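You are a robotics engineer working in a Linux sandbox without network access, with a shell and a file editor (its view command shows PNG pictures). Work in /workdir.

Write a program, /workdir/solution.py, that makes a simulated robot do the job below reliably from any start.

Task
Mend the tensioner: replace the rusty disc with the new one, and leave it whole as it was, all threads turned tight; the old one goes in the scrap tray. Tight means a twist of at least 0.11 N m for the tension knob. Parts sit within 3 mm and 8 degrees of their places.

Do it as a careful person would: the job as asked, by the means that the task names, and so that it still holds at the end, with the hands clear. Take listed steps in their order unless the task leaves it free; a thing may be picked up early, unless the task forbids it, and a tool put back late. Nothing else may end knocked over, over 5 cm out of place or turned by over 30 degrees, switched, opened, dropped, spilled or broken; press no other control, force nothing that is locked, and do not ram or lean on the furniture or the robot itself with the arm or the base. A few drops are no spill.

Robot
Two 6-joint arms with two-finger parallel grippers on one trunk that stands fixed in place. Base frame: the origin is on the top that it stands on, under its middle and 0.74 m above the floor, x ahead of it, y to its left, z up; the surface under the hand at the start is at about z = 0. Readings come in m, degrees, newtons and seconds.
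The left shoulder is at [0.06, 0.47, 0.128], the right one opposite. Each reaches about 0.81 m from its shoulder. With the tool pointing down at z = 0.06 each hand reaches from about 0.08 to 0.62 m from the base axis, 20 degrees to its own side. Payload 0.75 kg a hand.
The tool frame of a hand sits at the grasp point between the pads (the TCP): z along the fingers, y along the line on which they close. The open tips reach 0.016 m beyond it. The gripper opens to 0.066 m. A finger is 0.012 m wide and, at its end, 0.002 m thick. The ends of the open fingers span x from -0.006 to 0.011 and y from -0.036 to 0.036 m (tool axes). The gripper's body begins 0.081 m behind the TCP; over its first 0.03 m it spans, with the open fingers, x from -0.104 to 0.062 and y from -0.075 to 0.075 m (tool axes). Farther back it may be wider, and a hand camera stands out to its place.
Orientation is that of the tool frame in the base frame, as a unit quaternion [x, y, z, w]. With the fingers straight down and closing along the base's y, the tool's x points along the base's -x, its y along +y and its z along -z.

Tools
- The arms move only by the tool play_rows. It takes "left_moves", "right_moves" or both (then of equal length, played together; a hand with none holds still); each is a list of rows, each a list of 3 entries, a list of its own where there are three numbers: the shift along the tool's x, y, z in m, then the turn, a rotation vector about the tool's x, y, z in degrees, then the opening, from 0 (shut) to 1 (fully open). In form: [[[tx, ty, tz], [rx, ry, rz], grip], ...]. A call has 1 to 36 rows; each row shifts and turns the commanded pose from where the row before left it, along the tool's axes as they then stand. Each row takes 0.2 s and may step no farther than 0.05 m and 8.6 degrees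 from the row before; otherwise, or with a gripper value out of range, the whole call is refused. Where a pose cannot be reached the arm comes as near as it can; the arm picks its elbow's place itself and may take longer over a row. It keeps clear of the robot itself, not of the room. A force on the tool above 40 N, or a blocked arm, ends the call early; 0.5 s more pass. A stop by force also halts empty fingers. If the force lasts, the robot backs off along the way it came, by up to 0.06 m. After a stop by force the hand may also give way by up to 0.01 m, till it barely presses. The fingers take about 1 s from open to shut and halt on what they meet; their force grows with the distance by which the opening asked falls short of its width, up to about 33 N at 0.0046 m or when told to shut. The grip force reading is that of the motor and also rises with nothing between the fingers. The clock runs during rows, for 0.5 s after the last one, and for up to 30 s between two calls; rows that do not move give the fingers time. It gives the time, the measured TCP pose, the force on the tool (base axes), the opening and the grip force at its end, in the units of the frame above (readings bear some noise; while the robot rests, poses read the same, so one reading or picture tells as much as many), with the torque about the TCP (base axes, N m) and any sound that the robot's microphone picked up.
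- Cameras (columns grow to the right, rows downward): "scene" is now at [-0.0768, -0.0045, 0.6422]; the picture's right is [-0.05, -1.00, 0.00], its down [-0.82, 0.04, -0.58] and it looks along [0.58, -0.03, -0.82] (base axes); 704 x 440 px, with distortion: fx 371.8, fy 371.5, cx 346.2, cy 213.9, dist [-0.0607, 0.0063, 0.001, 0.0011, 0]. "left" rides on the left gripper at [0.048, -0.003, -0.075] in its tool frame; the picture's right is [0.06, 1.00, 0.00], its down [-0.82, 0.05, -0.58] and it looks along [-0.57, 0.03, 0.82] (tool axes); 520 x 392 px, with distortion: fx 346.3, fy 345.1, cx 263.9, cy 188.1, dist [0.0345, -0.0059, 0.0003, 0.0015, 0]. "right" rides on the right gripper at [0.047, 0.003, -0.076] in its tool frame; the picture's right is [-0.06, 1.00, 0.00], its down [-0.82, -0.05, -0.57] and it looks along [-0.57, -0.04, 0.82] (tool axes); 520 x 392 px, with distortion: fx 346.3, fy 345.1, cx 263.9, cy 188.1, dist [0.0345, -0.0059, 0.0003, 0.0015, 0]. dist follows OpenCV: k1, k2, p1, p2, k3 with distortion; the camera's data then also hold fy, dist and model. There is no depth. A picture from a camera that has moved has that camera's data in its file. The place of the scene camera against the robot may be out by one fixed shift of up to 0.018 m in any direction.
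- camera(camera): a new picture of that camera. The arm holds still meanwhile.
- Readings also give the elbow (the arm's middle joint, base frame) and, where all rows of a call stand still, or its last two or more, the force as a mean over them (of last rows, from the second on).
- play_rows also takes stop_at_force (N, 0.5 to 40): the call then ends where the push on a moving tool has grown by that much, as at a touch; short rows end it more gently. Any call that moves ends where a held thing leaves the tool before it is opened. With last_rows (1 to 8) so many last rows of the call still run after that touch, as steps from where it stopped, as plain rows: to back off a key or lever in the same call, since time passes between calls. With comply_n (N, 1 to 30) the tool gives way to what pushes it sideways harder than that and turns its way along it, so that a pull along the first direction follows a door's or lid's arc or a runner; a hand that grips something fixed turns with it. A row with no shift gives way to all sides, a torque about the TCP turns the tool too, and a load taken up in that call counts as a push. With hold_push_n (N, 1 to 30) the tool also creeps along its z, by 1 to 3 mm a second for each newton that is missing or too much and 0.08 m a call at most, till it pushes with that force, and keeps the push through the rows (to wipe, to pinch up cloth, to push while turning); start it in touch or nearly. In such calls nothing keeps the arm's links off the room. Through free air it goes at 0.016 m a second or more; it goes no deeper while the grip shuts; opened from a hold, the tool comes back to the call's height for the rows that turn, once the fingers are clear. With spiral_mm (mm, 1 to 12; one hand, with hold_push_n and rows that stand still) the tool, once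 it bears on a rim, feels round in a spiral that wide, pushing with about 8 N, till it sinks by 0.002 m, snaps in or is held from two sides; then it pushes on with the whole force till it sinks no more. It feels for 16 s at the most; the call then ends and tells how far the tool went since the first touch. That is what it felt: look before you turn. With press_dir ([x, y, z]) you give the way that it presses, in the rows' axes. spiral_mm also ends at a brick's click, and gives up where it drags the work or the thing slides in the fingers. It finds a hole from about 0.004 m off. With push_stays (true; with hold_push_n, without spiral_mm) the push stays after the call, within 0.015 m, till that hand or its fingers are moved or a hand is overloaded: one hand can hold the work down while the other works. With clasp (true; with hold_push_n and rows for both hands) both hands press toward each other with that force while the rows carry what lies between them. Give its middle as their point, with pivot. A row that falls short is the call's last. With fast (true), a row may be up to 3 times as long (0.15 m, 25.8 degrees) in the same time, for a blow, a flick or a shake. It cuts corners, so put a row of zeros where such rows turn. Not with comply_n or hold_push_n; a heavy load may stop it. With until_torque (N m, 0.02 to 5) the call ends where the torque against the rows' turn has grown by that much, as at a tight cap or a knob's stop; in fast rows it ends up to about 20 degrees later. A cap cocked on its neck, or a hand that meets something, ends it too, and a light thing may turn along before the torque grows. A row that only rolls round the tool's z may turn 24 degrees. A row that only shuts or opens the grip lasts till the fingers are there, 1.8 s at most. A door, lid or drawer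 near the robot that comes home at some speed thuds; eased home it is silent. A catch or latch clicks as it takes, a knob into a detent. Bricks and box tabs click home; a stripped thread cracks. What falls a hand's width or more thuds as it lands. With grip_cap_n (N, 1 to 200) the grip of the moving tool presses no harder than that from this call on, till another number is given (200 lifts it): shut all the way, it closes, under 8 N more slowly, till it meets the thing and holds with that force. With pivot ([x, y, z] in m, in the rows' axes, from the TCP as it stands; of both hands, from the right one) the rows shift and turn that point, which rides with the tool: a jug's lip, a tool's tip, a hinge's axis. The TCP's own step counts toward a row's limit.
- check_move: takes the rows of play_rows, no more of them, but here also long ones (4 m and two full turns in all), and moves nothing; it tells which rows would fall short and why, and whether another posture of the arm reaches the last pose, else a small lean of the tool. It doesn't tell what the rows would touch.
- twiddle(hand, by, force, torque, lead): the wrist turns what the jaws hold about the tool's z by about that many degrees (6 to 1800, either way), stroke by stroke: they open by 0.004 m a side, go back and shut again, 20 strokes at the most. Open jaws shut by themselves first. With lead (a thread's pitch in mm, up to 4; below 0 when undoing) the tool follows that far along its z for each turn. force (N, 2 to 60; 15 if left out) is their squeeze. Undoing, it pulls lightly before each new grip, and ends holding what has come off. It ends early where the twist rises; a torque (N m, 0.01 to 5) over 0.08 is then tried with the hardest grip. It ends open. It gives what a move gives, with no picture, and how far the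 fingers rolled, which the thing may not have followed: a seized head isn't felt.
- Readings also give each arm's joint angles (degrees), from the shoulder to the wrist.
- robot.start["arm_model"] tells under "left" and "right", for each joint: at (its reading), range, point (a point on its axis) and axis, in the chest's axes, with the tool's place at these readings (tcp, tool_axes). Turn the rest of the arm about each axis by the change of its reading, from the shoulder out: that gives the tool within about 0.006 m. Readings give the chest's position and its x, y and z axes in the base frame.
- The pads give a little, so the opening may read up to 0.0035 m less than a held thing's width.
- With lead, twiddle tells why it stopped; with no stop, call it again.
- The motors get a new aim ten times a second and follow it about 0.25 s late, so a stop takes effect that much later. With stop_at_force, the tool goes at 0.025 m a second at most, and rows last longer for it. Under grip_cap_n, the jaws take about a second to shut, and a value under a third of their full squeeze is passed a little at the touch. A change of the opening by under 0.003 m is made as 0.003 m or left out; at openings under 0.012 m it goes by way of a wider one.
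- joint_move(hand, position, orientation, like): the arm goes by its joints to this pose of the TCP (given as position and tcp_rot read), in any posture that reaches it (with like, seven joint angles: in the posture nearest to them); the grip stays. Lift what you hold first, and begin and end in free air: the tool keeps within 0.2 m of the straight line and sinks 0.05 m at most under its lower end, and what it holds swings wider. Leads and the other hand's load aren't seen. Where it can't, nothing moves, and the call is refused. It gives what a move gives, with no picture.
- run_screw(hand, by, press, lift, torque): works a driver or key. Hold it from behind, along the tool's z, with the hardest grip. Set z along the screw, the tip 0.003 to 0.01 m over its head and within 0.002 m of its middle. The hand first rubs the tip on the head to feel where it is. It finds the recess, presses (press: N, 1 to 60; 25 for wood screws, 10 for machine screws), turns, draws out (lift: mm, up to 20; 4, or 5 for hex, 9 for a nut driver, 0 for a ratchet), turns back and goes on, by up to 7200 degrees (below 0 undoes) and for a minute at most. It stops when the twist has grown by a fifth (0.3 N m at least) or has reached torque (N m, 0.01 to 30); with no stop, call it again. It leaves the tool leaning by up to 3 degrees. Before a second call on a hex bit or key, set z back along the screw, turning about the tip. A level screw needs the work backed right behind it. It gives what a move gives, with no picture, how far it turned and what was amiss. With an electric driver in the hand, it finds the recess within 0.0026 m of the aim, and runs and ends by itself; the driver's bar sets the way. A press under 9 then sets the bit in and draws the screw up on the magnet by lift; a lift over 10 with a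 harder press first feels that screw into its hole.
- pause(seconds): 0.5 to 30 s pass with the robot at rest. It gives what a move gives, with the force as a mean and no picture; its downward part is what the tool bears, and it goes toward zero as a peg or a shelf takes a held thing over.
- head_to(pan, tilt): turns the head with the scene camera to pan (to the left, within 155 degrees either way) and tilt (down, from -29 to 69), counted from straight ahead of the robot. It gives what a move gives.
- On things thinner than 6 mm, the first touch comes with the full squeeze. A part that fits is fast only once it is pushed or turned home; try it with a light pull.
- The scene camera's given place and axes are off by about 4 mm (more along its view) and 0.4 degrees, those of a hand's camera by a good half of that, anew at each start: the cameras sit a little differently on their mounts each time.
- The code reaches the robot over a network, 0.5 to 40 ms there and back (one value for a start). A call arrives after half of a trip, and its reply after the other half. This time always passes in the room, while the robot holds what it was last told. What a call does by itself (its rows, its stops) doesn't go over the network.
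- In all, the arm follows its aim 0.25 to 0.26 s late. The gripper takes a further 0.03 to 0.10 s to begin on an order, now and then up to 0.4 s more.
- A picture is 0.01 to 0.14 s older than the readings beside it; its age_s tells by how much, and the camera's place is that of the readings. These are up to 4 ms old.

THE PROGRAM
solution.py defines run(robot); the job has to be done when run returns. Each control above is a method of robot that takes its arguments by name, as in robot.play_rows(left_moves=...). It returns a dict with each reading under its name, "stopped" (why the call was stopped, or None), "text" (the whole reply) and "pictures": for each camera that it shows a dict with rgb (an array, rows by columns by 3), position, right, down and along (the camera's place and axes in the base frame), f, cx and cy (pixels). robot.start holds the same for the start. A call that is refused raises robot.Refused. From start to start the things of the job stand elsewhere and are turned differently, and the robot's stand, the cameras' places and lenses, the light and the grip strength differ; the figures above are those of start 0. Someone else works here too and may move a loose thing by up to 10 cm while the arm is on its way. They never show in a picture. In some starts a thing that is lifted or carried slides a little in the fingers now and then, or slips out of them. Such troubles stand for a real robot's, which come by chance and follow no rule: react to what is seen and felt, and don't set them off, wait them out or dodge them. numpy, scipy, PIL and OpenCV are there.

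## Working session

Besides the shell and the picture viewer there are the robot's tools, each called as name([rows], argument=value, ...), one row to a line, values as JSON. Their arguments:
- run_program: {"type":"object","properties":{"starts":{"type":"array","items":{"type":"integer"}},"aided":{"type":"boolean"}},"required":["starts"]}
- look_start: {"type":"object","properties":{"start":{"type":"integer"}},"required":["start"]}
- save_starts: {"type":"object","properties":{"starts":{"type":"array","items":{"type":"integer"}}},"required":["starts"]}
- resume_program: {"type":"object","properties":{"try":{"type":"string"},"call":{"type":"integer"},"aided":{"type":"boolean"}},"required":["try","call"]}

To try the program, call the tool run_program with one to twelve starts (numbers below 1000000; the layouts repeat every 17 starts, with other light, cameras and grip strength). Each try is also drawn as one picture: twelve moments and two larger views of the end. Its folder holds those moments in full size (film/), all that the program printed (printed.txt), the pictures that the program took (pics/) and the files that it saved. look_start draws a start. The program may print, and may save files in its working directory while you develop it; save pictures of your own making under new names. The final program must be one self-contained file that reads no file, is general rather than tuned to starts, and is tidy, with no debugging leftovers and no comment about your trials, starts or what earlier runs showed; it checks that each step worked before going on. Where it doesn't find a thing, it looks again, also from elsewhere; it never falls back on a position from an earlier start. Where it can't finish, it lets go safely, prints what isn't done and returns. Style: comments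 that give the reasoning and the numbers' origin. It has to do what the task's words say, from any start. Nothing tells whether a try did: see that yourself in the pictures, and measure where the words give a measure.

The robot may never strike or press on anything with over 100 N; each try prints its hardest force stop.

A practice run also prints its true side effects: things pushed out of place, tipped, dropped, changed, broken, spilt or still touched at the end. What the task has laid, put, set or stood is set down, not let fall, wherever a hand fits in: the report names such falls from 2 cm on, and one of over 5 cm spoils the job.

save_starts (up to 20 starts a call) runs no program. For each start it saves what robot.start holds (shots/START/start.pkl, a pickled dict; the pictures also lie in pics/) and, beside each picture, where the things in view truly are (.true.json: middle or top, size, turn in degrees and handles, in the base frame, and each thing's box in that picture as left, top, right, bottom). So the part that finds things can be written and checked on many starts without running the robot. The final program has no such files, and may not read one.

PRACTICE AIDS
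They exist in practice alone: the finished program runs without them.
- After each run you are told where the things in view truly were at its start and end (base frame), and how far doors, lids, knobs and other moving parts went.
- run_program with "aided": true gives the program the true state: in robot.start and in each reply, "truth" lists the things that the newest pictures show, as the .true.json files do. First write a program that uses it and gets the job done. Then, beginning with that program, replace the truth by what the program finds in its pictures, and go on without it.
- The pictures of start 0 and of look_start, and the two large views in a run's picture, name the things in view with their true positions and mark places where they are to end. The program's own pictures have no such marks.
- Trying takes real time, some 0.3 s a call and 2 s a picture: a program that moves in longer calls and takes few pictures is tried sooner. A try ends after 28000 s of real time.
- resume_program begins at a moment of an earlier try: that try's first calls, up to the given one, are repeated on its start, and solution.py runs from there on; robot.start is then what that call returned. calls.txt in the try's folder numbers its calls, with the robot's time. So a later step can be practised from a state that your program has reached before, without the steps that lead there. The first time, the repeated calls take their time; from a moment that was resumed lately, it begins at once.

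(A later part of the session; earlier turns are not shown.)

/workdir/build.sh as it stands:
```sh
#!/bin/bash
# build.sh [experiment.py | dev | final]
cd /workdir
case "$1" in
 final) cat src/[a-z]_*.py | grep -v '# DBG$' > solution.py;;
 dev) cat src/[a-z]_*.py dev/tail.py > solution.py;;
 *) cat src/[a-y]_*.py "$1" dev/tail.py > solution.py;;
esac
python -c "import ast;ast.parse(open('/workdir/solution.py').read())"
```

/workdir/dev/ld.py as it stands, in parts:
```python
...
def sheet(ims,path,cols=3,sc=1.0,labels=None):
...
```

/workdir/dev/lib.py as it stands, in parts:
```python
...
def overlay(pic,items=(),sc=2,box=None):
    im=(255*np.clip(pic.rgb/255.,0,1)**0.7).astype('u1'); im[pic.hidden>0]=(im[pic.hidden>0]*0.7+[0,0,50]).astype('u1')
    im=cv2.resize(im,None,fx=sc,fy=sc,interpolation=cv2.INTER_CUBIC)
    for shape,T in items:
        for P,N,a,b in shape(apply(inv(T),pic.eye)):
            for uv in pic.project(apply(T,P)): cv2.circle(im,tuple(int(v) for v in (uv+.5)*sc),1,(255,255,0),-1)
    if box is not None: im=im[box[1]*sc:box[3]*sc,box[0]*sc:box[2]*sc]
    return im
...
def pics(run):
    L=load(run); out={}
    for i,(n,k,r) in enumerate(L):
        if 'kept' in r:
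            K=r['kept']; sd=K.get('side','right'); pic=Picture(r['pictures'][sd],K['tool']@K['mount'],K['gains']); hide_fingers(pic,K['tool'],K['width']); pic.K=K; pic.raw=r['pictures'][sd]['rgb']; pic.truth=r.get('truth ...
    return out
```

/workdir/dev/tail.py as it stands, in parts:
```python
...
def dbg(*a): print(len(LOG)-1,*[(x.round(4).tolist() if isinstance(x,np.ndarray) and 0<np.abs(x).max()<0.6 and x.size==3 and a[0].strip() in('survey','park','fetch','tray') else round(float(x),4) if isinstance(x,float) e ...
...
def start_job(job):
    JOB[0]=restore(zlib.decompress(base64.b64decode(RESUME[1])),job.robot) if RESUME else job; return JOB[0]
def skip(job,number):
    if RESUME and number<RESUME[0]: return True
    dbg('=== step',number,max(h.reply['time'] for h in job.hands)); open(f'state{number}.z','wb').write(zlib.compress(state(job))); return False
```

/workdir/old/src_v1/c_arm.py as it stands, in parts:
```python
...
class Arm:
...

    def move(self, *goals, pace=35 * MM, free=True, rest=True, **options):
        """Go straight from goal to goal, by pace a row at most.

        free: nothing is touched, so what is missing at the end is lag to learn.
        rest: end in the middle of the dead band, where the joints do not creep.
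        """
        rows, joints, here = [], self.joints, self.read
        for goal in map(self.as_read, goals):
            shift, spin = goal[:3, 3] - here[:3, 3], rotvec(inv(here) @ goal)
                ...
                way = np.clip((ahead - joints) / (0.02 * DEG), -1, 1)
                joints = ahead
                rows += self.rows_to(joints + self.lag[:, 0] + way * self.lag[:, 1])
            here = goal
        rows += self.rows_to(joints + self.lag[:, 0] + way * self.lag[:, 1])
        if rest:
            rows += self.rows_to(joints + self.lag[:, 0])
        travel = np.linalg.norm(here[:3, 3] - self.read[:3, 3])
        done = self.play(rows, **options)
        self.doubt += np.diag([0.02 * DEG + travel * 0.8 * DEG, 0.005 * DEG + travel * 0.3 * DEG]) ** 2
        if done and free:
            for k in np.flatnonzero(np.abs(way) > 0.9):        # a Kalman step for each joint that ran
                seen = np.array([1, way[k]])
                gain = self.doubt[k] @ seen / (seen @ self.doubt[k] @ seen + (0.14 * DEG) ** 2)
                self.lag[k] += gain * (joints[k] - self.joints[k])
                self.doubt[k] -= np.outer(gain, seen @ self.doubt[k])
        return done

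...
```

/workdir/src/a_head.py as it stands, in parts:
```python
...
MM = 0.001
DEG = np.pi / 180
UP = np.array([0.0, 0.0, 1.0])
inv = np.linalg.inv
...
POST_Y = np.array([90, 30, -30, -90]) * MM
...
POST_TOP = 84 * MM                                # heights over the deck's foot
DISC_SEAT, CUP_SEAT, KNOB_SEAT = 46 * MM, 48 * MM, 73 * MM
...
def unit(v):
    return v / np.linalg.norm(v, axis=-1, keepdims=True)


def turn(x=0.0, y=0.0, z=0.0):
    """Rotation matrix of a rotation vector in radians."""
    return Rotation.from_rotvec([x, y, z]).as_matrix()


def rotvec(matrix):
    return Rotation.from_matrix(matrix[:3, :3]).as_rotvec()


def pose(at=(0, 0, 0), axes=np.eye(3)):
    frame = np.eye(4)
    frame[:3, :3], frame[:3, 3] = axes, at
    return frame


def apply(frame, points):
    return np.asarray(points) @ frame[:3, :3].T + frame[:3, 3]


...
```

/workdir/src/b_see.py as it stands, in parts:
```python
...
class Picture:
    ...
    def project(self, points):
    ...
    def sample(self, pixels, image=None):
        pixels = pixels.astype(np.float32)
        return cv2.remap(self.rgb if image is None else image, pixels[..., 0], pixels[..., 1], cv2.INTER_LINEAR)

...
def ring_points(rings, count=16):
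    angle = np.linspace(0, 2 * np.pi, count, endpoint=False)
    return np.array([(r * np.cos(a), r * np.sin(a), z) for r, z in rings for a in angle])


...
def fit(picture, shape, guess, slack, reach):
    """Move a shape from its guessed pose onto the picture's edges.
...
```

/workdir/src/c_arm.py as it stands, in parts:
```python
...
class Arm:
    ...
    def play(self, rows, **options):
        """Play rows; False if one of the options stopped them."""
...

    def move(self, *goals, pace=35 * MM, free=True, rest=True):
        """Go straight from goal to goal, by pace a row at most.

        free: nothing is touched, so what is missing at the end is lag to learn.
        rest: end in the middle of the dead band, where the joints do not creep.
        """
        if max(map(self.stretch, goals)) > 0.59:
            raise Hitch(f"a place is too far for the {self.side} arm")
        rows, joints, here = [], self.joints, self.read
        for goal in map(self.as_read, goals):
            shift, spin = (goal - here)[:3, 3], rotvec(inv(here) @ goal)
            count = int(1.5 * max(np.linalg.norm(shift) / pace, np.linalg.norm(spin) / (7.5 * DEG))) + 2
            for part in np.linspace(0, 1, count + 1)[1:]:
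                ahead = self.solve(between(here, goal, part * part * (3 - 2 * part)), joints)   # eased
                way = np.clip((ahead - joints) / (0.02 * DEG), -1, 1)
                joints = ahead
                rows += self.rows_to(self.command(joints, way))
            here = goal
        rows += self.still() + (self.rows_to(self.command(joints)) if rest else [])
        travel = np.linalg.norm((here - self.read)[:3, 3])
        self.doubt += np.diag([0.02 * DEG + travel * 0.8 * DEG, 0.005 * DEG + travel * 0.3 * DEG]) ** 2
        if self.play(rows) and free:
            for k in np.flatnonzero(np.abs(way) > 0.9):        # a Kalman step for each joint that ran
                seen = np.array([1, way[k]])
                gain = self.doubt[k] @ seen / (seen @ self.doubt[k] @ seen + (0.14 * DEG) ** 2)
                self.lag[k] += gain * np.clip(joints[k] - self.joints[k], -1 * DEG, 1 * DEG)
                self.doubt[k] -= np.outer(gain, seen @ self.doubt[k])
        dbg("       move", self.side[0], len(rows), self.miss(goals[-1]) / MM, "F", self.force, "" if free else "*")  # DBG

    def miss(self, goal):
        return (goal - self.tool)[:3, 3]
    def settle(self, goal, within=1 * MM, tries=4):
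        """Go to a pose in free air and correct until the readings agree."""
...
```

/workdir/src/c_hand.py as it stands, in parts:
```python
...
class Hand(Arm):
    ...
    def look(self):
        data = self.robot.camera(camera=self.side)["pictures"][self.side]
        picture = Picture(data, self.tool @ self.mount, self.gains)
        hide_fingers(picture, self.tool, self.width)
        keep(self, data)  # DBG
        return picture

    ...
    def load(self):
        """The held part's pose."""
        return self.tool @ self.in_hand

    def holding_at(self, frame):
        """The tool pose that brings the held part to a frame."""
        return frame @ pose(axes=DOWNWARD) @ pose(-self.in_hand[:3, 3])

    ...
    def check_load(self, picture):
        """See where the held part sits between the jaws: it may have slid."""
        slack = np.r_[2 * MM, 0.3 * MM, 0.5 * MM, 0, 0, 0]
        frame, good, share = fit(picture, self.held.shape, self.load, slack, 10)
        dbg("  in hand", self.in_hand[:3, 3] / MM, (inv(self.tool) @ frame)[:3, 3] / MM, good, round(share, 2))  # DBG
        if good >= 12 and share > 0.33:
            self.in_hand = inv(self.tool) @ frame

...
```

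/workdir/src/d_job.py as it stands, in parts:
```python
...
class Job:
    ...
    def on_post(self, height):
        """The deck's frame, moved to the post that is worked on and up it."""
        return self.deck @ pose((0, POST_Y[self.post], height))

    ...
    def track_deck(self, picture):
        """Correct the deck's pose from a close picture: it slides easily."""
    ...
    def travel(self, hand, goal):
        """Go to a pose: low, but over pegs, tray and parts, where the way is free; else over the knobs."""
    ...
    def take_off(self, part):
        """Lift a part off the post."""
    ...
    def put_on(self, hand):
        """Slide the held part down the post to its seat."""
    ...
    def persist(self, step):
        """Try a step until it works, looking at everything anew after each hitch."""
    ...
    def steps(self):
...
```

```bash
cd /workdir && python - <<'E'
p='src/c_arm.py'; s=open(p).read()
def rep(a,b):
    global s
    assert s.count(a)==1,a
    s=s.replace(a,b)
rep("def move(self, *goals, pace=35 * MM, free=True, rest=True):","def move(self, *goals, pace=35 * MM, free=True, rest=True, **options):")
rep('''        if self.play(rows) and free:
''','''        done = self.play(rows, **options)
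        if done and free:
''')
rep('''"" if free else "*")  # DBG
''','''"" if free else "*")  # DBG
        return done
''')
open(p,'w').write(s)
E
cat > dev/x9.py <<'E'
def run(robot):
    job = start_job(Job(robot))
    for number, (_, step) in enumerate(job.steps()[:3]):
        skip(job, number)
        if not job.persist(step): return
    skip(job, 3)
    hand = job.right
    job.take_off(job.cup)
    out = []
    offs = [(0,0)]*8+[(2.5,0),(0,0),(0,2.5),(0,0),(-2.5,0),(0,0),(0,-2.5),(0,0),(3.5,0)]
    for k, off in enumerate(offs):
        off = pose((off[0]*MM, off[1]*MM, 0))
        job.travel(hand, hand.holding_at(job.on_post(POST_TOP + 18 * MM)))
        pic = hand.look(); job.track_deck(pic); hand.check_load(pic)
        f = fit(pic, job.cup.shape, hand.load, np.r_[2*MM, .3*MM, .5*MM, 0, 20*DEG, 0], 10)[0]
        tl = rotvec(inv(hand.load) @ f)[1] / DEG
        hand.settle(hand.holding_at(job.on_post(POST_TOP + 4 * MM) @ off), 0.8 * MM)
        done = hand.move(hand.holding_at(job.on_post(POST_TOP - 7 * MM) @ off), pace=1.3 * MM, free=False, rest=False, stop_at_force=4)
        rel = apply(inv(job.on_post(POST_TOP)), hand.load[:3, 3]) / MM
        dbg("  feel", off[:2, 3] / MM, rel, hand.force, hand.reply["text"][-200:].replace("\n", " | ") if not done else "")
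        out.append(f"{'' if not off[:2,3].any() else '*'}{-rel[2]:.1f}{'' if done else 'S'}/{hand.force[2]:.0f}")
        if not done: hand.look()
    print(" ".join(out))
    job.put_on(hand)
E
./build.sh dev/x9.py
```

```text
(no output)
```

run_program(starts=[110,102,106,103], aided=true)

```text
start 110: the program ran to its end; ended at 312 s after 202 calls; force stops 0; side effects: none; picture: runs/017_start110/film.png
truly, at the start (base frame, m): tensioner deck middle [0.315, -0.041, 0.059], turned -90.0 degrees; disc middle [0.315, 0.049, 0.068], turned -90.0 degrees; disc middle [0.315, 0.048, 0.072], turned -90.0 degrees; spring cup middle [0.315, 0.048, 0.078], turned -90.0 degrees; tension spring middle [0.315, 0.047, 0.086], turned -90.0 degrees; disc middle [0.315, -0.011, 0.064], turned -90.0 degrees; disc middle [0.315, -0.011, 0.068], turned -90.0 degrees; spring cup middle [0.315, -0.012, 0.073], turned -90.0 degrees; tension spring middle [0.315, -0.012, 0.082], turned -90.0 degrees; disc middle [0.315, -0.071, 0.059], turned -90.0 degrees; new disc middle [0.277, -0.289, 0.021], turned 90.0 degrees; spring cup middle [0.315, -0.072, 0.069], turned -90.0 degrees; tension spring middle [0.315, -0.072, 0.077], turned -90.0 degrees; disc middle [0.315, -0.13, 0.055], turned -90.0 degrees; disc middle [0.315, -0.131, 0.059], turned -90.0 degrees; spring cup middle [0.315, -0.131, 0.064], turned -90.0 degrees
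truly, at the end (base frame, m): tensioner deck middle [0.314, -0.042, 0.059], turned -90.0 degrees; disc middle [0.314, 0.048, 0.068], turned -90.0 degrees; disc middle [0.314, 0.048, 0.072], turned -90.0 degrees; spring cup middle [0.314, 0.047, 0.078], turned -90.0 degrees; disc middle [0.314, -0.012, 0.064], turned -90.0 degrees; disc middle [0.314, -0.012, 0.068], turned -90.0 degrees; spring cup middle [0.314, -0.012, 0.073], turned -90.0 degrees; tension spring middle [0.314, -0.013, 0.082], turned -90.0 degrees; disc middle [0.314, -0.072, 0.059], turned -90.0 degrees; new disc middle [0.277, -0.289, 0.021], turned 90.0 degrees; spring cup middle [0.315, -0.073, 0.069], turned -90.0 degrees; tension spring middle [0.314, -0.073, 0.077], turned -88.0 degrees; disc middle [0.315, -0.131, 0.055], turned -90.0 degrees; disc middle [0.315, -0.131, 0.059], turned -90.0 degrees; spring cup middle [0.315, -0.132, 0.064], turned -90.0 degrees; tension spring middle [0.315, -0.132, 0.072], turned -90.0 degrees
2.6S/-1 6.0/1 7.5/-0 7.6/1 6.7/2 1.3S/-1 7.5/0 1.8S/-2 *-0.4S/-2 0.7S/2 *1.4S/1 1.0S/4 *0.9S/0 7.2/0 *1.3S/2 8.3/1 *0.9S/0
calls 203 real 887

start 102: the program ran to its end; ended at 289 s after 195 calls; force stops 0; side effects: none; picture: runs/017_start102/film.png
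truly, at the start (base frame, m): tensioner deck middle [0.315, -0.04, 0.051], turned -90.0 degrees; disc middle [0.315, 0.05, 0.053], turned -90.0 degrees; disc middle [0.315, 0.05, 0.057], turned -90.0 degrees; spring cup middle [0.315, 0.05, 0.062], turned -90.0 degrees; disc middle [0.315, -0.01, 0.053], turned -90.0 degrees; disc middle [0.315, -0.01, 0.057], turned -90.0 degrees; spring cup middle [0.315, -0.01, 0.062], turned -90.0 degrees; tension spring middle [0.315, -0.01, 0.071], turned -90.0 degrees; disc middle [0.315, -0.07, 0.053], turned -90.0 degrees; new disc middle [0.256, -0.211, 0.021], turned 89.0 degrees; spring cup middle [0.315, -0.07, 0.062], turned -90.0 degrees; tension spring middle [0.315, -0.07, 0.071], turned -90.0 degrees; disc middle [0.315, -0.13, 0.053], turned -90.0 degrees; disc middle [0.315, -0.13, 0.057], turned -90.0 degrees; spring cup middle [0.315, -0.13, 0.062], turned -90.0 degrees; tension spring middle [0.315, -0.13, 0.071], turned -90.0 degrees
truly, at the end (base frame, m): tensioner deck middle [0.315, -0.04, 0.051], turned -90.0 degrees; disc middle [0.315, 0.05, 0.053], turned -90.0 degrees; disc middle [0.315, 0.05, 0.057], turned -90.0 degrees; spring cup middle [0.315, 0.05, 0.062], turned -90.0 degrees; disc middle [0.315, -0.01, 0.053], turned -90.0 degrees; disc middle [0.315, -0.01, 0.057], turned -90.0 degrees; spring cup middle [0.315, -0.01, 0.062], turned -90.0 degrees; tension spring middle [0.315, -0.01, 0.071], turned -90.0 degrees; disc middle [0.315, -0.071, 0.053], turned -89.0 degrees; new disc middle [0.256, -0.212, 0.021], turned 89.0 degrees; spring cup middle [0.315, -0.071, 0.063], turned -91.0 degrees; tension spring middle [0.315, -0.07, 0.071], turned -91.0 degrees; disc middle [0.315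, -0.13, 0.053], turned -90.0 degrees; disc middle [0.315, -0.13, 0.057], turned -90.0 degrees; spring cup middle [0.315, -0.13, 0.062], turned -90.0 degrees; tension spring middle [0.315, -0.13, 0.071], turned -90.0 degrees
6.7/0 7.9/1 8.0/1 6.0S/0 0.7S/-1 6.4/1 7.5/1 7.4/1 *0.0S/-1 5.4/1 *0.1S/-1 7.2/1 *-0.4S/-2 0.2S/-2 *-0.1S/-2 6.9/1 *-0.3S/-2
calls 196 real 773

start 106: the program ran to its end; ended at 295 s after 193 calls; force stops 0; side effects: none; picture: runs/017_start106/film.png
truly, at the start (base frame, m): tensioner deck middle [0.215, -0.04, 0.051], turned -90.0 degrees; disc middle [0.215, 0.05, 0.057], turned -90.0 degrees; spring cup middle [0.215, 0.05, 0.062], turned -90.0 degrees; disc middle [0.215, -0.01, 0.057], turned -90.0 degrees; spring cup middle [0.215, -0.01, 0.062], turned -90.0 degrees; new disc middle [0.176, -0.23, 0.021], turned 90.0 degrees; spring cup middle [0.215, -0.07, 0.062], turned -90.0 degrees; disc middle [0.215, -0.13, 0.053], turned -90.0 degrees; disc middle [0.215, -0.13, 0.057], turned -90.0 degrees; spring cup middle [0.215, -0.13, 0.062], turned -90.0 degrees; tension knob middle [0.215, 0.05, 0.09], turned -90.0 degrees; tension knob middle [0.215, -0.01, 0.09], turned -90.0 degrees; tension knob middle [0.215, -0.07, 0.09], turned -90.0 degrees; tension knob middle [0.215, -0.13, 0.09], turned -90.0 degrees; rusty disc middle [0.215, -0.07, 0.057], turned -90.0 degrees; scrap tray top [0.193, 0.147, 0.013], turned -167.0 degrees
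truly, at the end (base frame, m): tensioner deck middle [0.215, -0.04, 0.051], turned -90.0 degrees; disc middle [0.215, 0.05, 0.053], turned -90.0 degrees; disc middle [0.215, 0.05, 0.057], turned -90.0 degrees; spring cup middle [0.215, 0.05, 0.062], turned -90.0 degrees; disc middle [0.215, -0.01, 0.053], turned -90.0 degrees; disc middle [0.215, -0.01, 0.057], turned -90.0 degrees; spring cup middle [0.215, -0.01, 0.062], turned -90.0 degrees; tension spring middle [0.215, -0.01, 0.071], turned -90.0 degrees; disc middle [0.215, -0.07, 0.053], turned -90.0 degrees; new disc middle [0.176, -0.23, 0.021], turned 90.0 degrees; spring cup middle [0.215, -0.071, 0.063], turned -90.0 degrees; tension spring middle [0.215, -0.071, 0.071], turned -90.0 degrees; disc middle [0.215, -0.13, 0.053], turned -90.0 degrees; disc middle [0.215, -0.13, 0.057], turned -90.0 degrees; spring cup middle [0.215, -0.13, 0.062], turned -90.0 degrees; tension spring middle [0.215, -0.13, 0.071], turned -90.0 degrees
7.4/0 6.7/0 1.8S/-0 7.1/-0 6.9/1 7.2/0 8.1/2 6.3/1 *0.3S/-1 6.2/0 *0.6S/0 7.7/2 *0.6S/2 7.6/0 *0.6S/4 5.6/2 *0.6S/-1
calls 194 real 838

start 103: the program ran to its end; ended at 282 s after 199 calls; force stops 0; side effects: none; picture: runs/017_start103/film.png
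truly, at the start (base frame, m): tensioner deck middle [0.265, -0.09, 0.051], turned -90.0 degrees; disc middle [0.265, 0.0, 0.053], turned -90.0 degrees; disc middle [0.265, 0.0, 0.057], turned -90.0 degrees; spring cup middle [0.265, 0.0, 0.062], turned -90.0 degrees; disc middle [0.265, -0.06, 0.053], turned -90.0 degrees; disc middle [0.265, -0.06, 0.057], turned -90.0 degrees; spring cup middle [0.265, -0.06, 0.062], turned -90.0 degrees; disc middle [0.265, -0.12, 0.053], turned -90.0 degrees; new disc middle [0.227, -0.265, 0.021], turned 93.0 degrees; spring cup middle [0.265, -0.12, 0.062], turned -90.0 degrees; disc middle [0.265, -0.18, 0.053], turned -90.0 degrees; disc middle [0.265, -0.18, 0.057], turned -90.0 degrees; spring cup middle [0.265, -0.18, 0.062], turned -90.0 degrees; tension knob middle [0.265, 0.0, 0.09], turned -90.0 degrees; tension knob middle [0.265, -0.06, 0.09], turned -90.0 degrees; tension knob middle [0.265, -0.12, 0.09], turned -90.0 degrees
truly, at the end (base frame, m): tensioner deck middle [0.265, -0.09, 0.051], turned -90.0 degrees; disc middle [0.265, 0.0, 0.053], turned -90.0 degrees; disc middle [0.265, 0.0, 0.057], turned -90.0 degrees; spring cup middle [0.265, 0.0, 0.062], turned -90.0 degrees; disc middle [0.265, -0.06, 0.053], turned -90.0 degrees; disc middle [0.265, -0.06, 0.057], turned -90.0 degrees; spring cup middle [0.265, -0.06, 0.062], turned -90.0 degrees; tension spring middle [0.265, -0.06, 0.071], turned -90.0 degrees; disc middle [0.265, -0.12, 0.053], turned -89.0 degrees; new disc middle [0.227, -0.265, 0.021], turned 93.0 degrees; spring cup middle [0.264, -0.12, 0.063], turned -69.0 degrees; tension spring middle [0.264, -0.12, 0.071], turned -90.0 degrees; disc middle [0.265, -0.18, 0.053], turned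 -90.0 degrees; disc middle [0.265, -0.18, 0.057], turned -90.0 degrees; spring cup middle [0.265, -0.18, 0.062], turned -90.0 degrees; tension spring middle [0.265, -0.18, 0.071], turned -90.0 degrees
0.6S/-0 6.6/0 1.0S/-1 1.0S/-0 0.1S/-1 1.8S/-4 0.4S/0 8.4/1 *0.3S/-0 0.5S/-0 *0.2S/-1 7.5/0 *0.3S/-1 8.2/1 *0.3S/-1 6.8/1 *0.4S/-1
calls 200 real 833
```

```bash
cd /workdir && for s in 103 110; do echo == $s; grep -E "feel|in hand|grip spring" runs/017_start$s/dbg.txt | sed -n '2,$p' | sed 's/ | .*//; s/  */ /g' | awk '/in hand/{ih=$0; sub(/.*\] \[/,"[",ih); next} {print substr($0,1,62), "IH", ih}' | head -14; done
cat > /tmp/v1.py <<'E'
import sys; sys.path.insert(0,'/workdir/dev')
from lib import *
ims=[];lab=[]
for run in ('017_start103','017_start110','017_start106'):
    P=pics(run)
    idx=[i for i in P if P[i].K['held']=='spring cup'][:4]
    for i in idx[1:3]:
        p=P[i]; ld=p.K['tool']@p.K['in_hand']; post=p.K['deck']@pose((0,POST_Y[2],POST_TOP))
        im=overlay(p,[],4)
        for T,r,c in ((ld,[(9.7*MM,11*MM),(6.8*MM,24.2*MM),(9.7*MM,0)],(255,255,0)),(post,[(2.5*MM,0)],(255,0,0)),(post,[(15*MM,-34*MM)],(255,0,0))):
            for uv in p.project(apply(T,ring_points(r,40))): cv2.circle(im,tuple(int(v) for v in (uv+.5)*4),1,c,-1)
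        ims.append(im[4*30:4*215,4*195:4*325]); lab.append(f'{run[9:]} {i}')
sheet(ims,'/tmp/a.png',3,1,lab)
E
python /tmp/v1.py
```

```text
== 103
76 grip spring cup 119.8 [-0.8 0.67 -0.1 ] w 0.0187 F [-0.1 1. IH 
81 feel [0. 0.] [ 0.64 0.36 -0.61] [-1.2 -1.3 -0.5] 0.0, 1.0]] IH [ 4.61 0.15 19.49] 16 0.43
89 feel [0. 0.] [ 0.19 0.69 -6.6 ] [0.6 1.3 0.1]  IH [ 3.97 0.36 19.56] 15 0.41
93 feel [0. 0.] [ 0.3 0.44 -1.03] [-0.4 -1. -1.2] 0.0, 1.0]] IH [ 3.88 0.43 19.57] 17 0.46
99 feel [0. 0.] [ 0.08 -0.82 -0.98] [-0.3 0.1 -0.4] .0, 1.0]] IH [ 3.96 0.37 19.64] 16 0.43
107 feel [0. 0.] [-1.45 -2.32 -0.12] [-0.1 -1.8 -1.2] 0.0, 1.0 IH [ 3.93 0.39 19.64] 17 0.47
114 feel [0. 0.] [-0.67 -0.35 -1.77] [ 0.1 1.6 -3.6] 0.0, 1.0] IH [ 3.95 0.35 19.63] 18 0.5
122 feel [0. 0.] [-0.63 -1.03 -0.42] [-0.6 -0.4 0.4] 0.0, 1.0] IH [ 3.94 0.4 19.62] 19 0.53
130 feel [0. 0.] [-0.47 -0.32 -8.42] [-0.1 0.5 1. ]  IH [ 3.95 0.41 19.61] 18 0.51
135 feel [2.5 0. ] [ 1.09 -1.14 -0.27] [-0.9 -1.9 -0.3] 0.0, 1 IH [ 4.01 0.39 19.6 ] 16 0.46
143 feel [0. 0.] [ 1.17 -0.99 -0.55] [-0.1 -1.2 -0.4] 0.0, 1.0 IH [ 3.96 0.41 19.6 ] 18 0.5
150 feel [0. 2.5] [ 0.27 1.36 -0.24] [-1.9 -1.5 -0.7] 0.0, 1.0 IH [ 4.25 0.29 19.56] 15 0.42
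157 feel [0. 0.] [-0.36 -0.09 -7.49] [ 0.7 -0.5 0.1]  IH [ 4.34 0.27 19.51] 14 0.4
161 feel [-2.5 0. ] [-3.01 -1.36 -0.31] [-0.6 -2.2 -0.8] 0.0,  IH [ 3.82 0.29 19.54] 16 0.46
== 110
76 grip spring cup 129.4 [ 0.52 -0.93 -0.86] w 0.0186 F [-0.7  IH 
83 feel [0. 0.] [-0.26 0.06 -2.63] [-0.5 -0.7 -0.9] , 1.0]] IH [ 4.53 -0.13 20.2 ] 18 0.51
91 feel [0. 0.] [-0.53 -0.32 -5.97] [0. 0.7 1.4]  IH [ 4.5 -0.17 20.22] 18 0.5
97 feel [0. 0.] [-0.69 -0.56 -7.48] [-0.5 -0.7 -0.2]  IH [ 4.51 -0.17 20.24] 18 0.5
101 feel [0. 0.] [-0.63 -0.58 -7.59] [-0.2 0.4 0.9]  IH [ 4.48 -0.18 20.26] 19 0.53
107 feel [0. 0.] [-0.96 0.33 -6.75] [1.6 2.4 1.6]  IH [ 4.38 -0.2 20.29] 17 0.47
112 feel [0. 0.] [-1.2 -1.07 -1.32] [-1. -1.4 -0.9] 0, 1.0]] IH [ 4.37 -0.21 20.32] 19 0.53
119 feel [0. 0.] [-0.75 -0.58 -7.49] [-1.1 -0.9 0.3]  IH [ 4.35 -0.22 20.35] 19 0.53
123 feel [0. 0.] [-0.71 -0.61 -1.82] [-0.5 -1.6 -2.4] , 1.0]] IH [ 4.34 -0.23 20.37] 19 0.53
129 feel [2.5 0. ] [ 1.22 -1.27 0.44] [-3.1 -4.1 -1.8] , 1.0]] IH [ 4.32 -0.23 20.4 ] 19 0.53
137 feel [0. 0.] [ 0.75 0.01 -0.7 ] [-0.6 0.1 2. ] , 1.0]] IH [ 4.2 -0.16 20.43] 18 0.5
144 feel [0. 2.5] [ 0.12 2.48 -1.35] [ 1. -0.8 0.9] , 1.0]] IH [ 4.11 -0.16 20.44] 19 0.51
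152 feel [0. 0.] [-0.4 -1.73 -1.02] [1.2 1.1 4.2] 0, 1.0]] IH [ 4.28 -0.12 20.45] 15 0.42
159 feel [-2.5 0. ] [-2.89 -1.35 -0.87] [-0.3 0.1 0.4] 0, 1.0] IH [ 4.07 -0.15 20.46] 17 0.47
```

View /tmp/a.png

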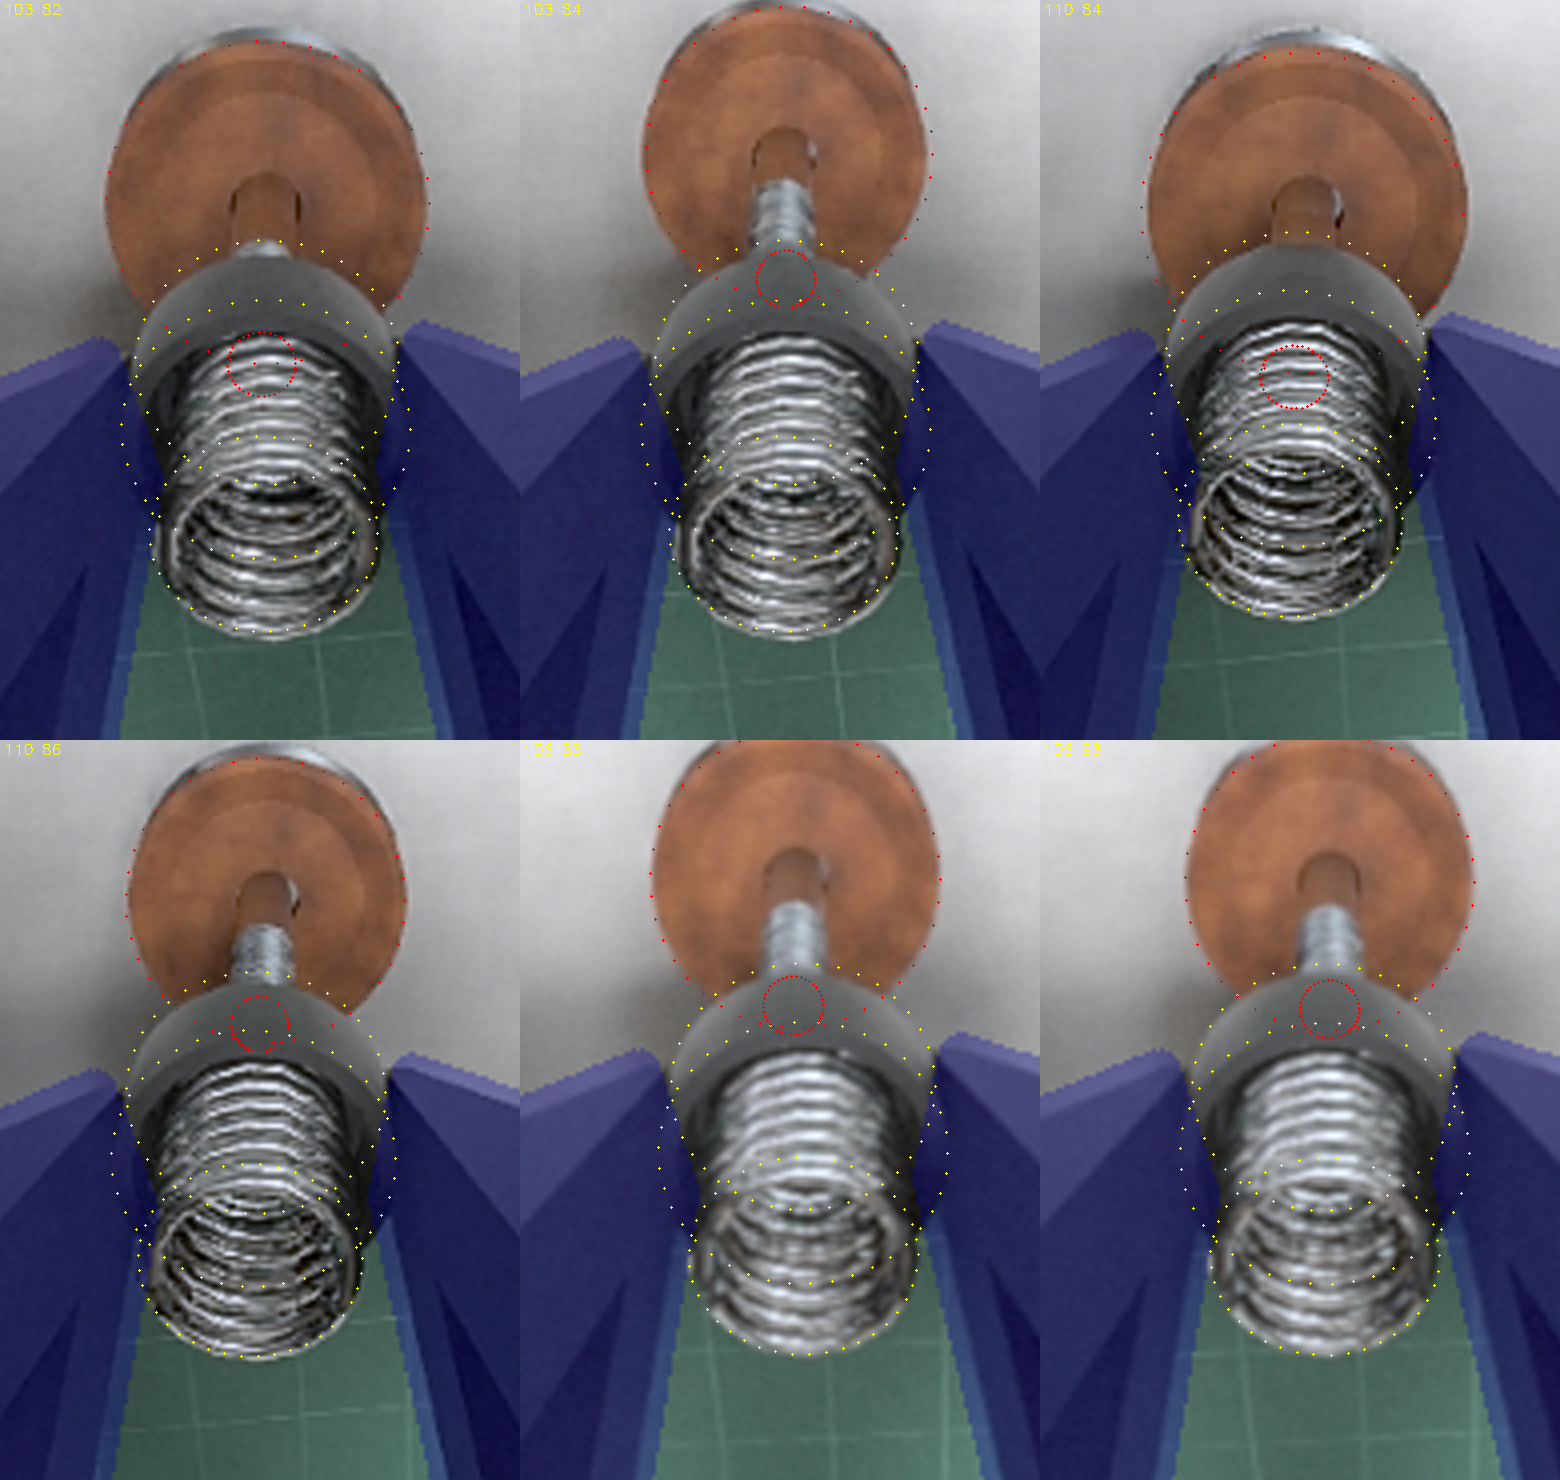

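```bash
cd /workdir
grep -A9 "  tray \[" runs/016_start106/dbg.txt | cut -c1-150 | tail -11; grep -h "  tray \[" runs/016_*/dbg.txt | grep -v survey | cut -c1-80 | tr '\n' ';'; echo
cat > /tmp/v7.py <<'E'
import sys; sys.path.insert(0,'/workdir/dev')
from lib import *
import os
def coils(picture, seat):
    toward = unit(apply(inv(seat), picture.eye) * [1, 1, 0])
    lines = np.array([[turn(z=a) @ toward * 6.2 * MM + z * UP for z in np.arange(13, 23, 0.25) * MM] for a in np.arange(-40, 41, 10) * DEG])
    light = picture.sample(picture.project(apply(seat, lines))).sum(-1)
    return np.abs(np.diff(light, axis=1)).mean() / light.mean(), np.abs(np.diff(light,2, axis=1)).mean() / light.mean()
ims=[]
for run in sorted(os.listdir('/workdir/runs')):
    if not run.startswith(('016','014')): continue
    txt=open(f'/workdir/runs/{run}/dbg.txt').read().split('\n')
    if not any('seated' in l for l in txt): continue
    P=pics(run); o=[]
    for l in txt:
        if ' seated ' in l:
            i=sorted(k for k in P if k>int(l.split()[0]))[1]; p=P[i]
            o.append((l.split()[2],np.round(coils(p,p.K['deck']@pose((0,POST_Y[2],CUP_SEAT))),3).tolist()))
            if 'cup' in l and len(ims)<8: ims.append(overlay(p,[],2)[60:360,400:660])
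    print(run,[(a,[round(x,3) for x in b]) for a,b in o])
sheet(ims,'/tmp/a.png',4,1,None) if False else cv2.imwrite('/tmp/a.png',np.vstack([np.hstack(ims[:4]),np.hstack(ims[4:])])[...,::-1])
E
python /tmp/v7.py
```

```text
122   tray [0.1886, 0.1534, 0.013] -0.3623 0.0131 1.0
123        move l 8 [-0.41 -0.45 -0.09] F [ 0.9 -1.8 -0.5] 
124        move l 6 [-0.41  0.15 -2.19] F [ 0.5  1.6 13.9] *
125   touch [-0.41  0.25 -0.79] F [ 0.9 -1.3  5.2]
127        move l 7 [ 1.6 -2.7  1.2] F [ 0.   1.  -0.6] 
128   in tray 1.0 1.0
128 === step 5 214.0
129        move l 10 [ 0.26 -0.79  0.55] F [-0.2 -0.2 -0.6] *
130        move l 13 [0.91 0.32 0.7 ] F [-1.   0.2 -0.3] 
130   fetch new disc right [0.17, -0.226, 0.019] -0.3623 0.0201
125   tray [0.249, 0.192, 0.013] 0.3209 0.0998 1.0;128   tray [0.2803, 0.1467, 0.013] -0.4855 0.0512 1.0;147   tray [0.291, 0.207, 0.013] 0.7124 0.07 1.0;122   tray [0.237, 0.155, 0.013] -0.4158 0.068 1.0;127   tray [0.2608, 0.1648, 0.013] -0.2313 0.0772 1.0;131   tray [0.285, 0.144, 0.013] 87.6405 0.0176 1.0;122   tray [0.1886, 0.1534, 0.013] -0.3623 0.0131 1.0;120   tray [0.2102, 0.128, 0.013] 85.0243 0.0049 1.0;133   tray [0.255, 0.234, 0.013] 0.2251 0.0954 1.0;149   tray [0.2532, 0.2056, 0.013] 9.2732 0.0901 1.0;138   tray [0.3114, 0.1384, 0.013] 88.8649 0.0189 1.0;129   tray [0.2498, 0.141, 0.013] -0.4474 0.0563 1.0;
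014_start13 [('new', [0.01, 0.003]), ('spring', [0.064, 0.028])]
014_start14 [('new', [0.008, 0.003]), ('spring', [0.048, 0.022])]
014_start2 [('new', [0.007, 0.002]), ('spring', [0.017, 0.006])]
014_start4 [('new', [0.005, 0.002]), ('spring', [0.015, 0.006])]
014_start7 [('new', [0.009, 0.003]), ('spring', [0.068, 0.033])]
016_start100 [('new', [0.009, 0.004]), ('spring', [0.062, 0.027])]
016_start101 [('new', [0.008, 0.003]), ('spring', [0.069, 0.027])]
016_start102 [('new', [0.006, 0.002]), ('spring', [0.032, 0.014])]
016_start103 [('new', [0.008, 0.003]), ('spring', [0.061, 0.028])]
016_start104 [('new', [0.008, 0.002]), ('spring', [0.046, 0.022])]
016_start105 [('new', [0.008, 0.002]), ('spring', [0.021, 0.009])]
016_start106 [('new', [0.008, 0.003]), ('spring', [0.023, 0.009])]
016_start107 [('new', [0.007, 0.003]), ('spring', [0.03, 0.013])]
016_start108 [('new', [0.007, 0.003]), ('spring', [0.027, 0.013])]
016_start109 [('new', [0.006, 0.002]), ('spring', [0.02, 0.008])]
016_start110 [('new', [0.009, 0.003]), ('spring', [0.009, 0.005])]
016_start111 [('new', [0.005, 0.002]), ('spring', [0.011, 0.004])]
```

View /tmp/a.png

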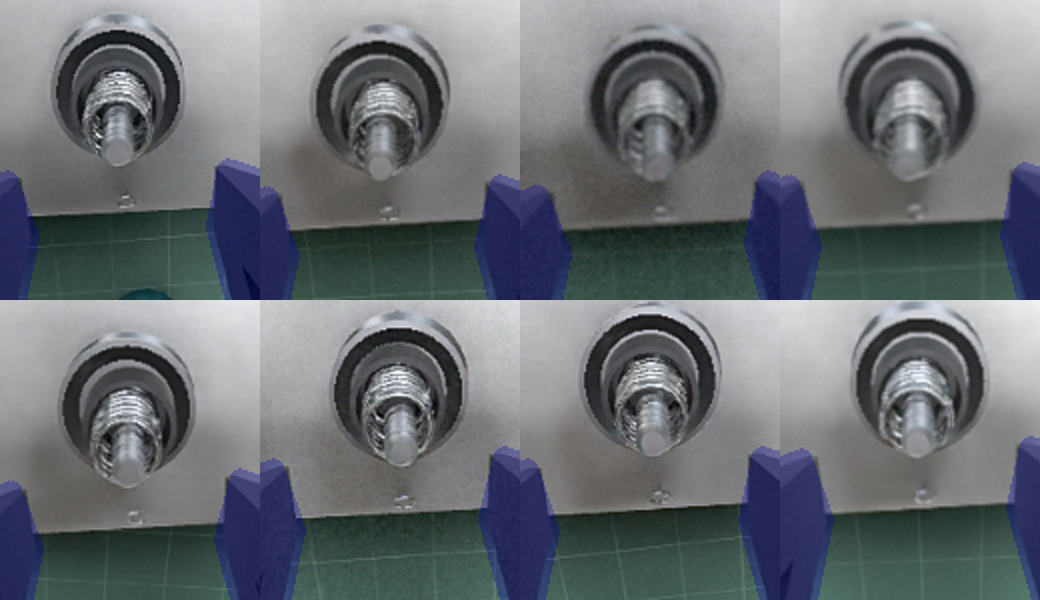

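```bash
cd /workdir && python - <<'E'
s=open('/tmp/v7.py').read()
a=s.index('def coils'); b=s.index('ims=[]')
s=s[:a]+'''def coils(picture, seat):
    def light(rings):
        points = ring_points(rings, 48)
        front = unit(points[:, :2]) @ unit(apply(inv(seat), picture.eye)[:2]) > 0.7
        return picture.sample(picture.project(apply(seat, points[front]))[None]).mean()
    return light(np.array([(6.3, z) for z in (17, 19, 21, 23)]) * MM) / light(np.array([(9.2, 8), (9.2, 10)]) * MM),
'''+s[b:]
open('/tmp/v7.py','w').write(s)
E
python /tmp/v7.py | sed 's/0000[0-9]*//g;s/9999[0-9]*//g'
```

```text
014_start13 [('new', [0.682]), ('spring', [2.727])]
014_start14 [('new', [0.745]), ('spring', [2.496])]
014_start2 [('new', [0.744]), ('spring', [2.522])]
014_start4 [('new', [0.709]), ('spring', [2.819])]
014_start7 [('new', [0.753]), ('spring', [3.184])]
016_start100 [('new', [0.704]), ('spring', [2.543])]
016_start101 [('new', [0.707]), ('spring', [2.381])]
016_start102 [('new', [0.713]), ('spring', [2.447])]
016_start103 [('new', [0.728]), ('spring', [2.386])]
016_start104 [('new', [0.71]), ('spring', [2.28])]
016_start105 [('new', [0.753]), ('spring', [2.68])]
016_start106 [('new', [0.683]), ('spring', [2.389])]
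016_start107 [('new', [0.734]), ('spring', [2.999])]
016_start108 [('new', [0.742]), ('spring', [2.704])]
016_start109 [('new', [0.817]), ('spring', [2.608])]
016_start110 [('new', [0.66]), ('spring', [0.704])]
016_start111 [('new', [0.759]), ('spring', [2.658])]
```

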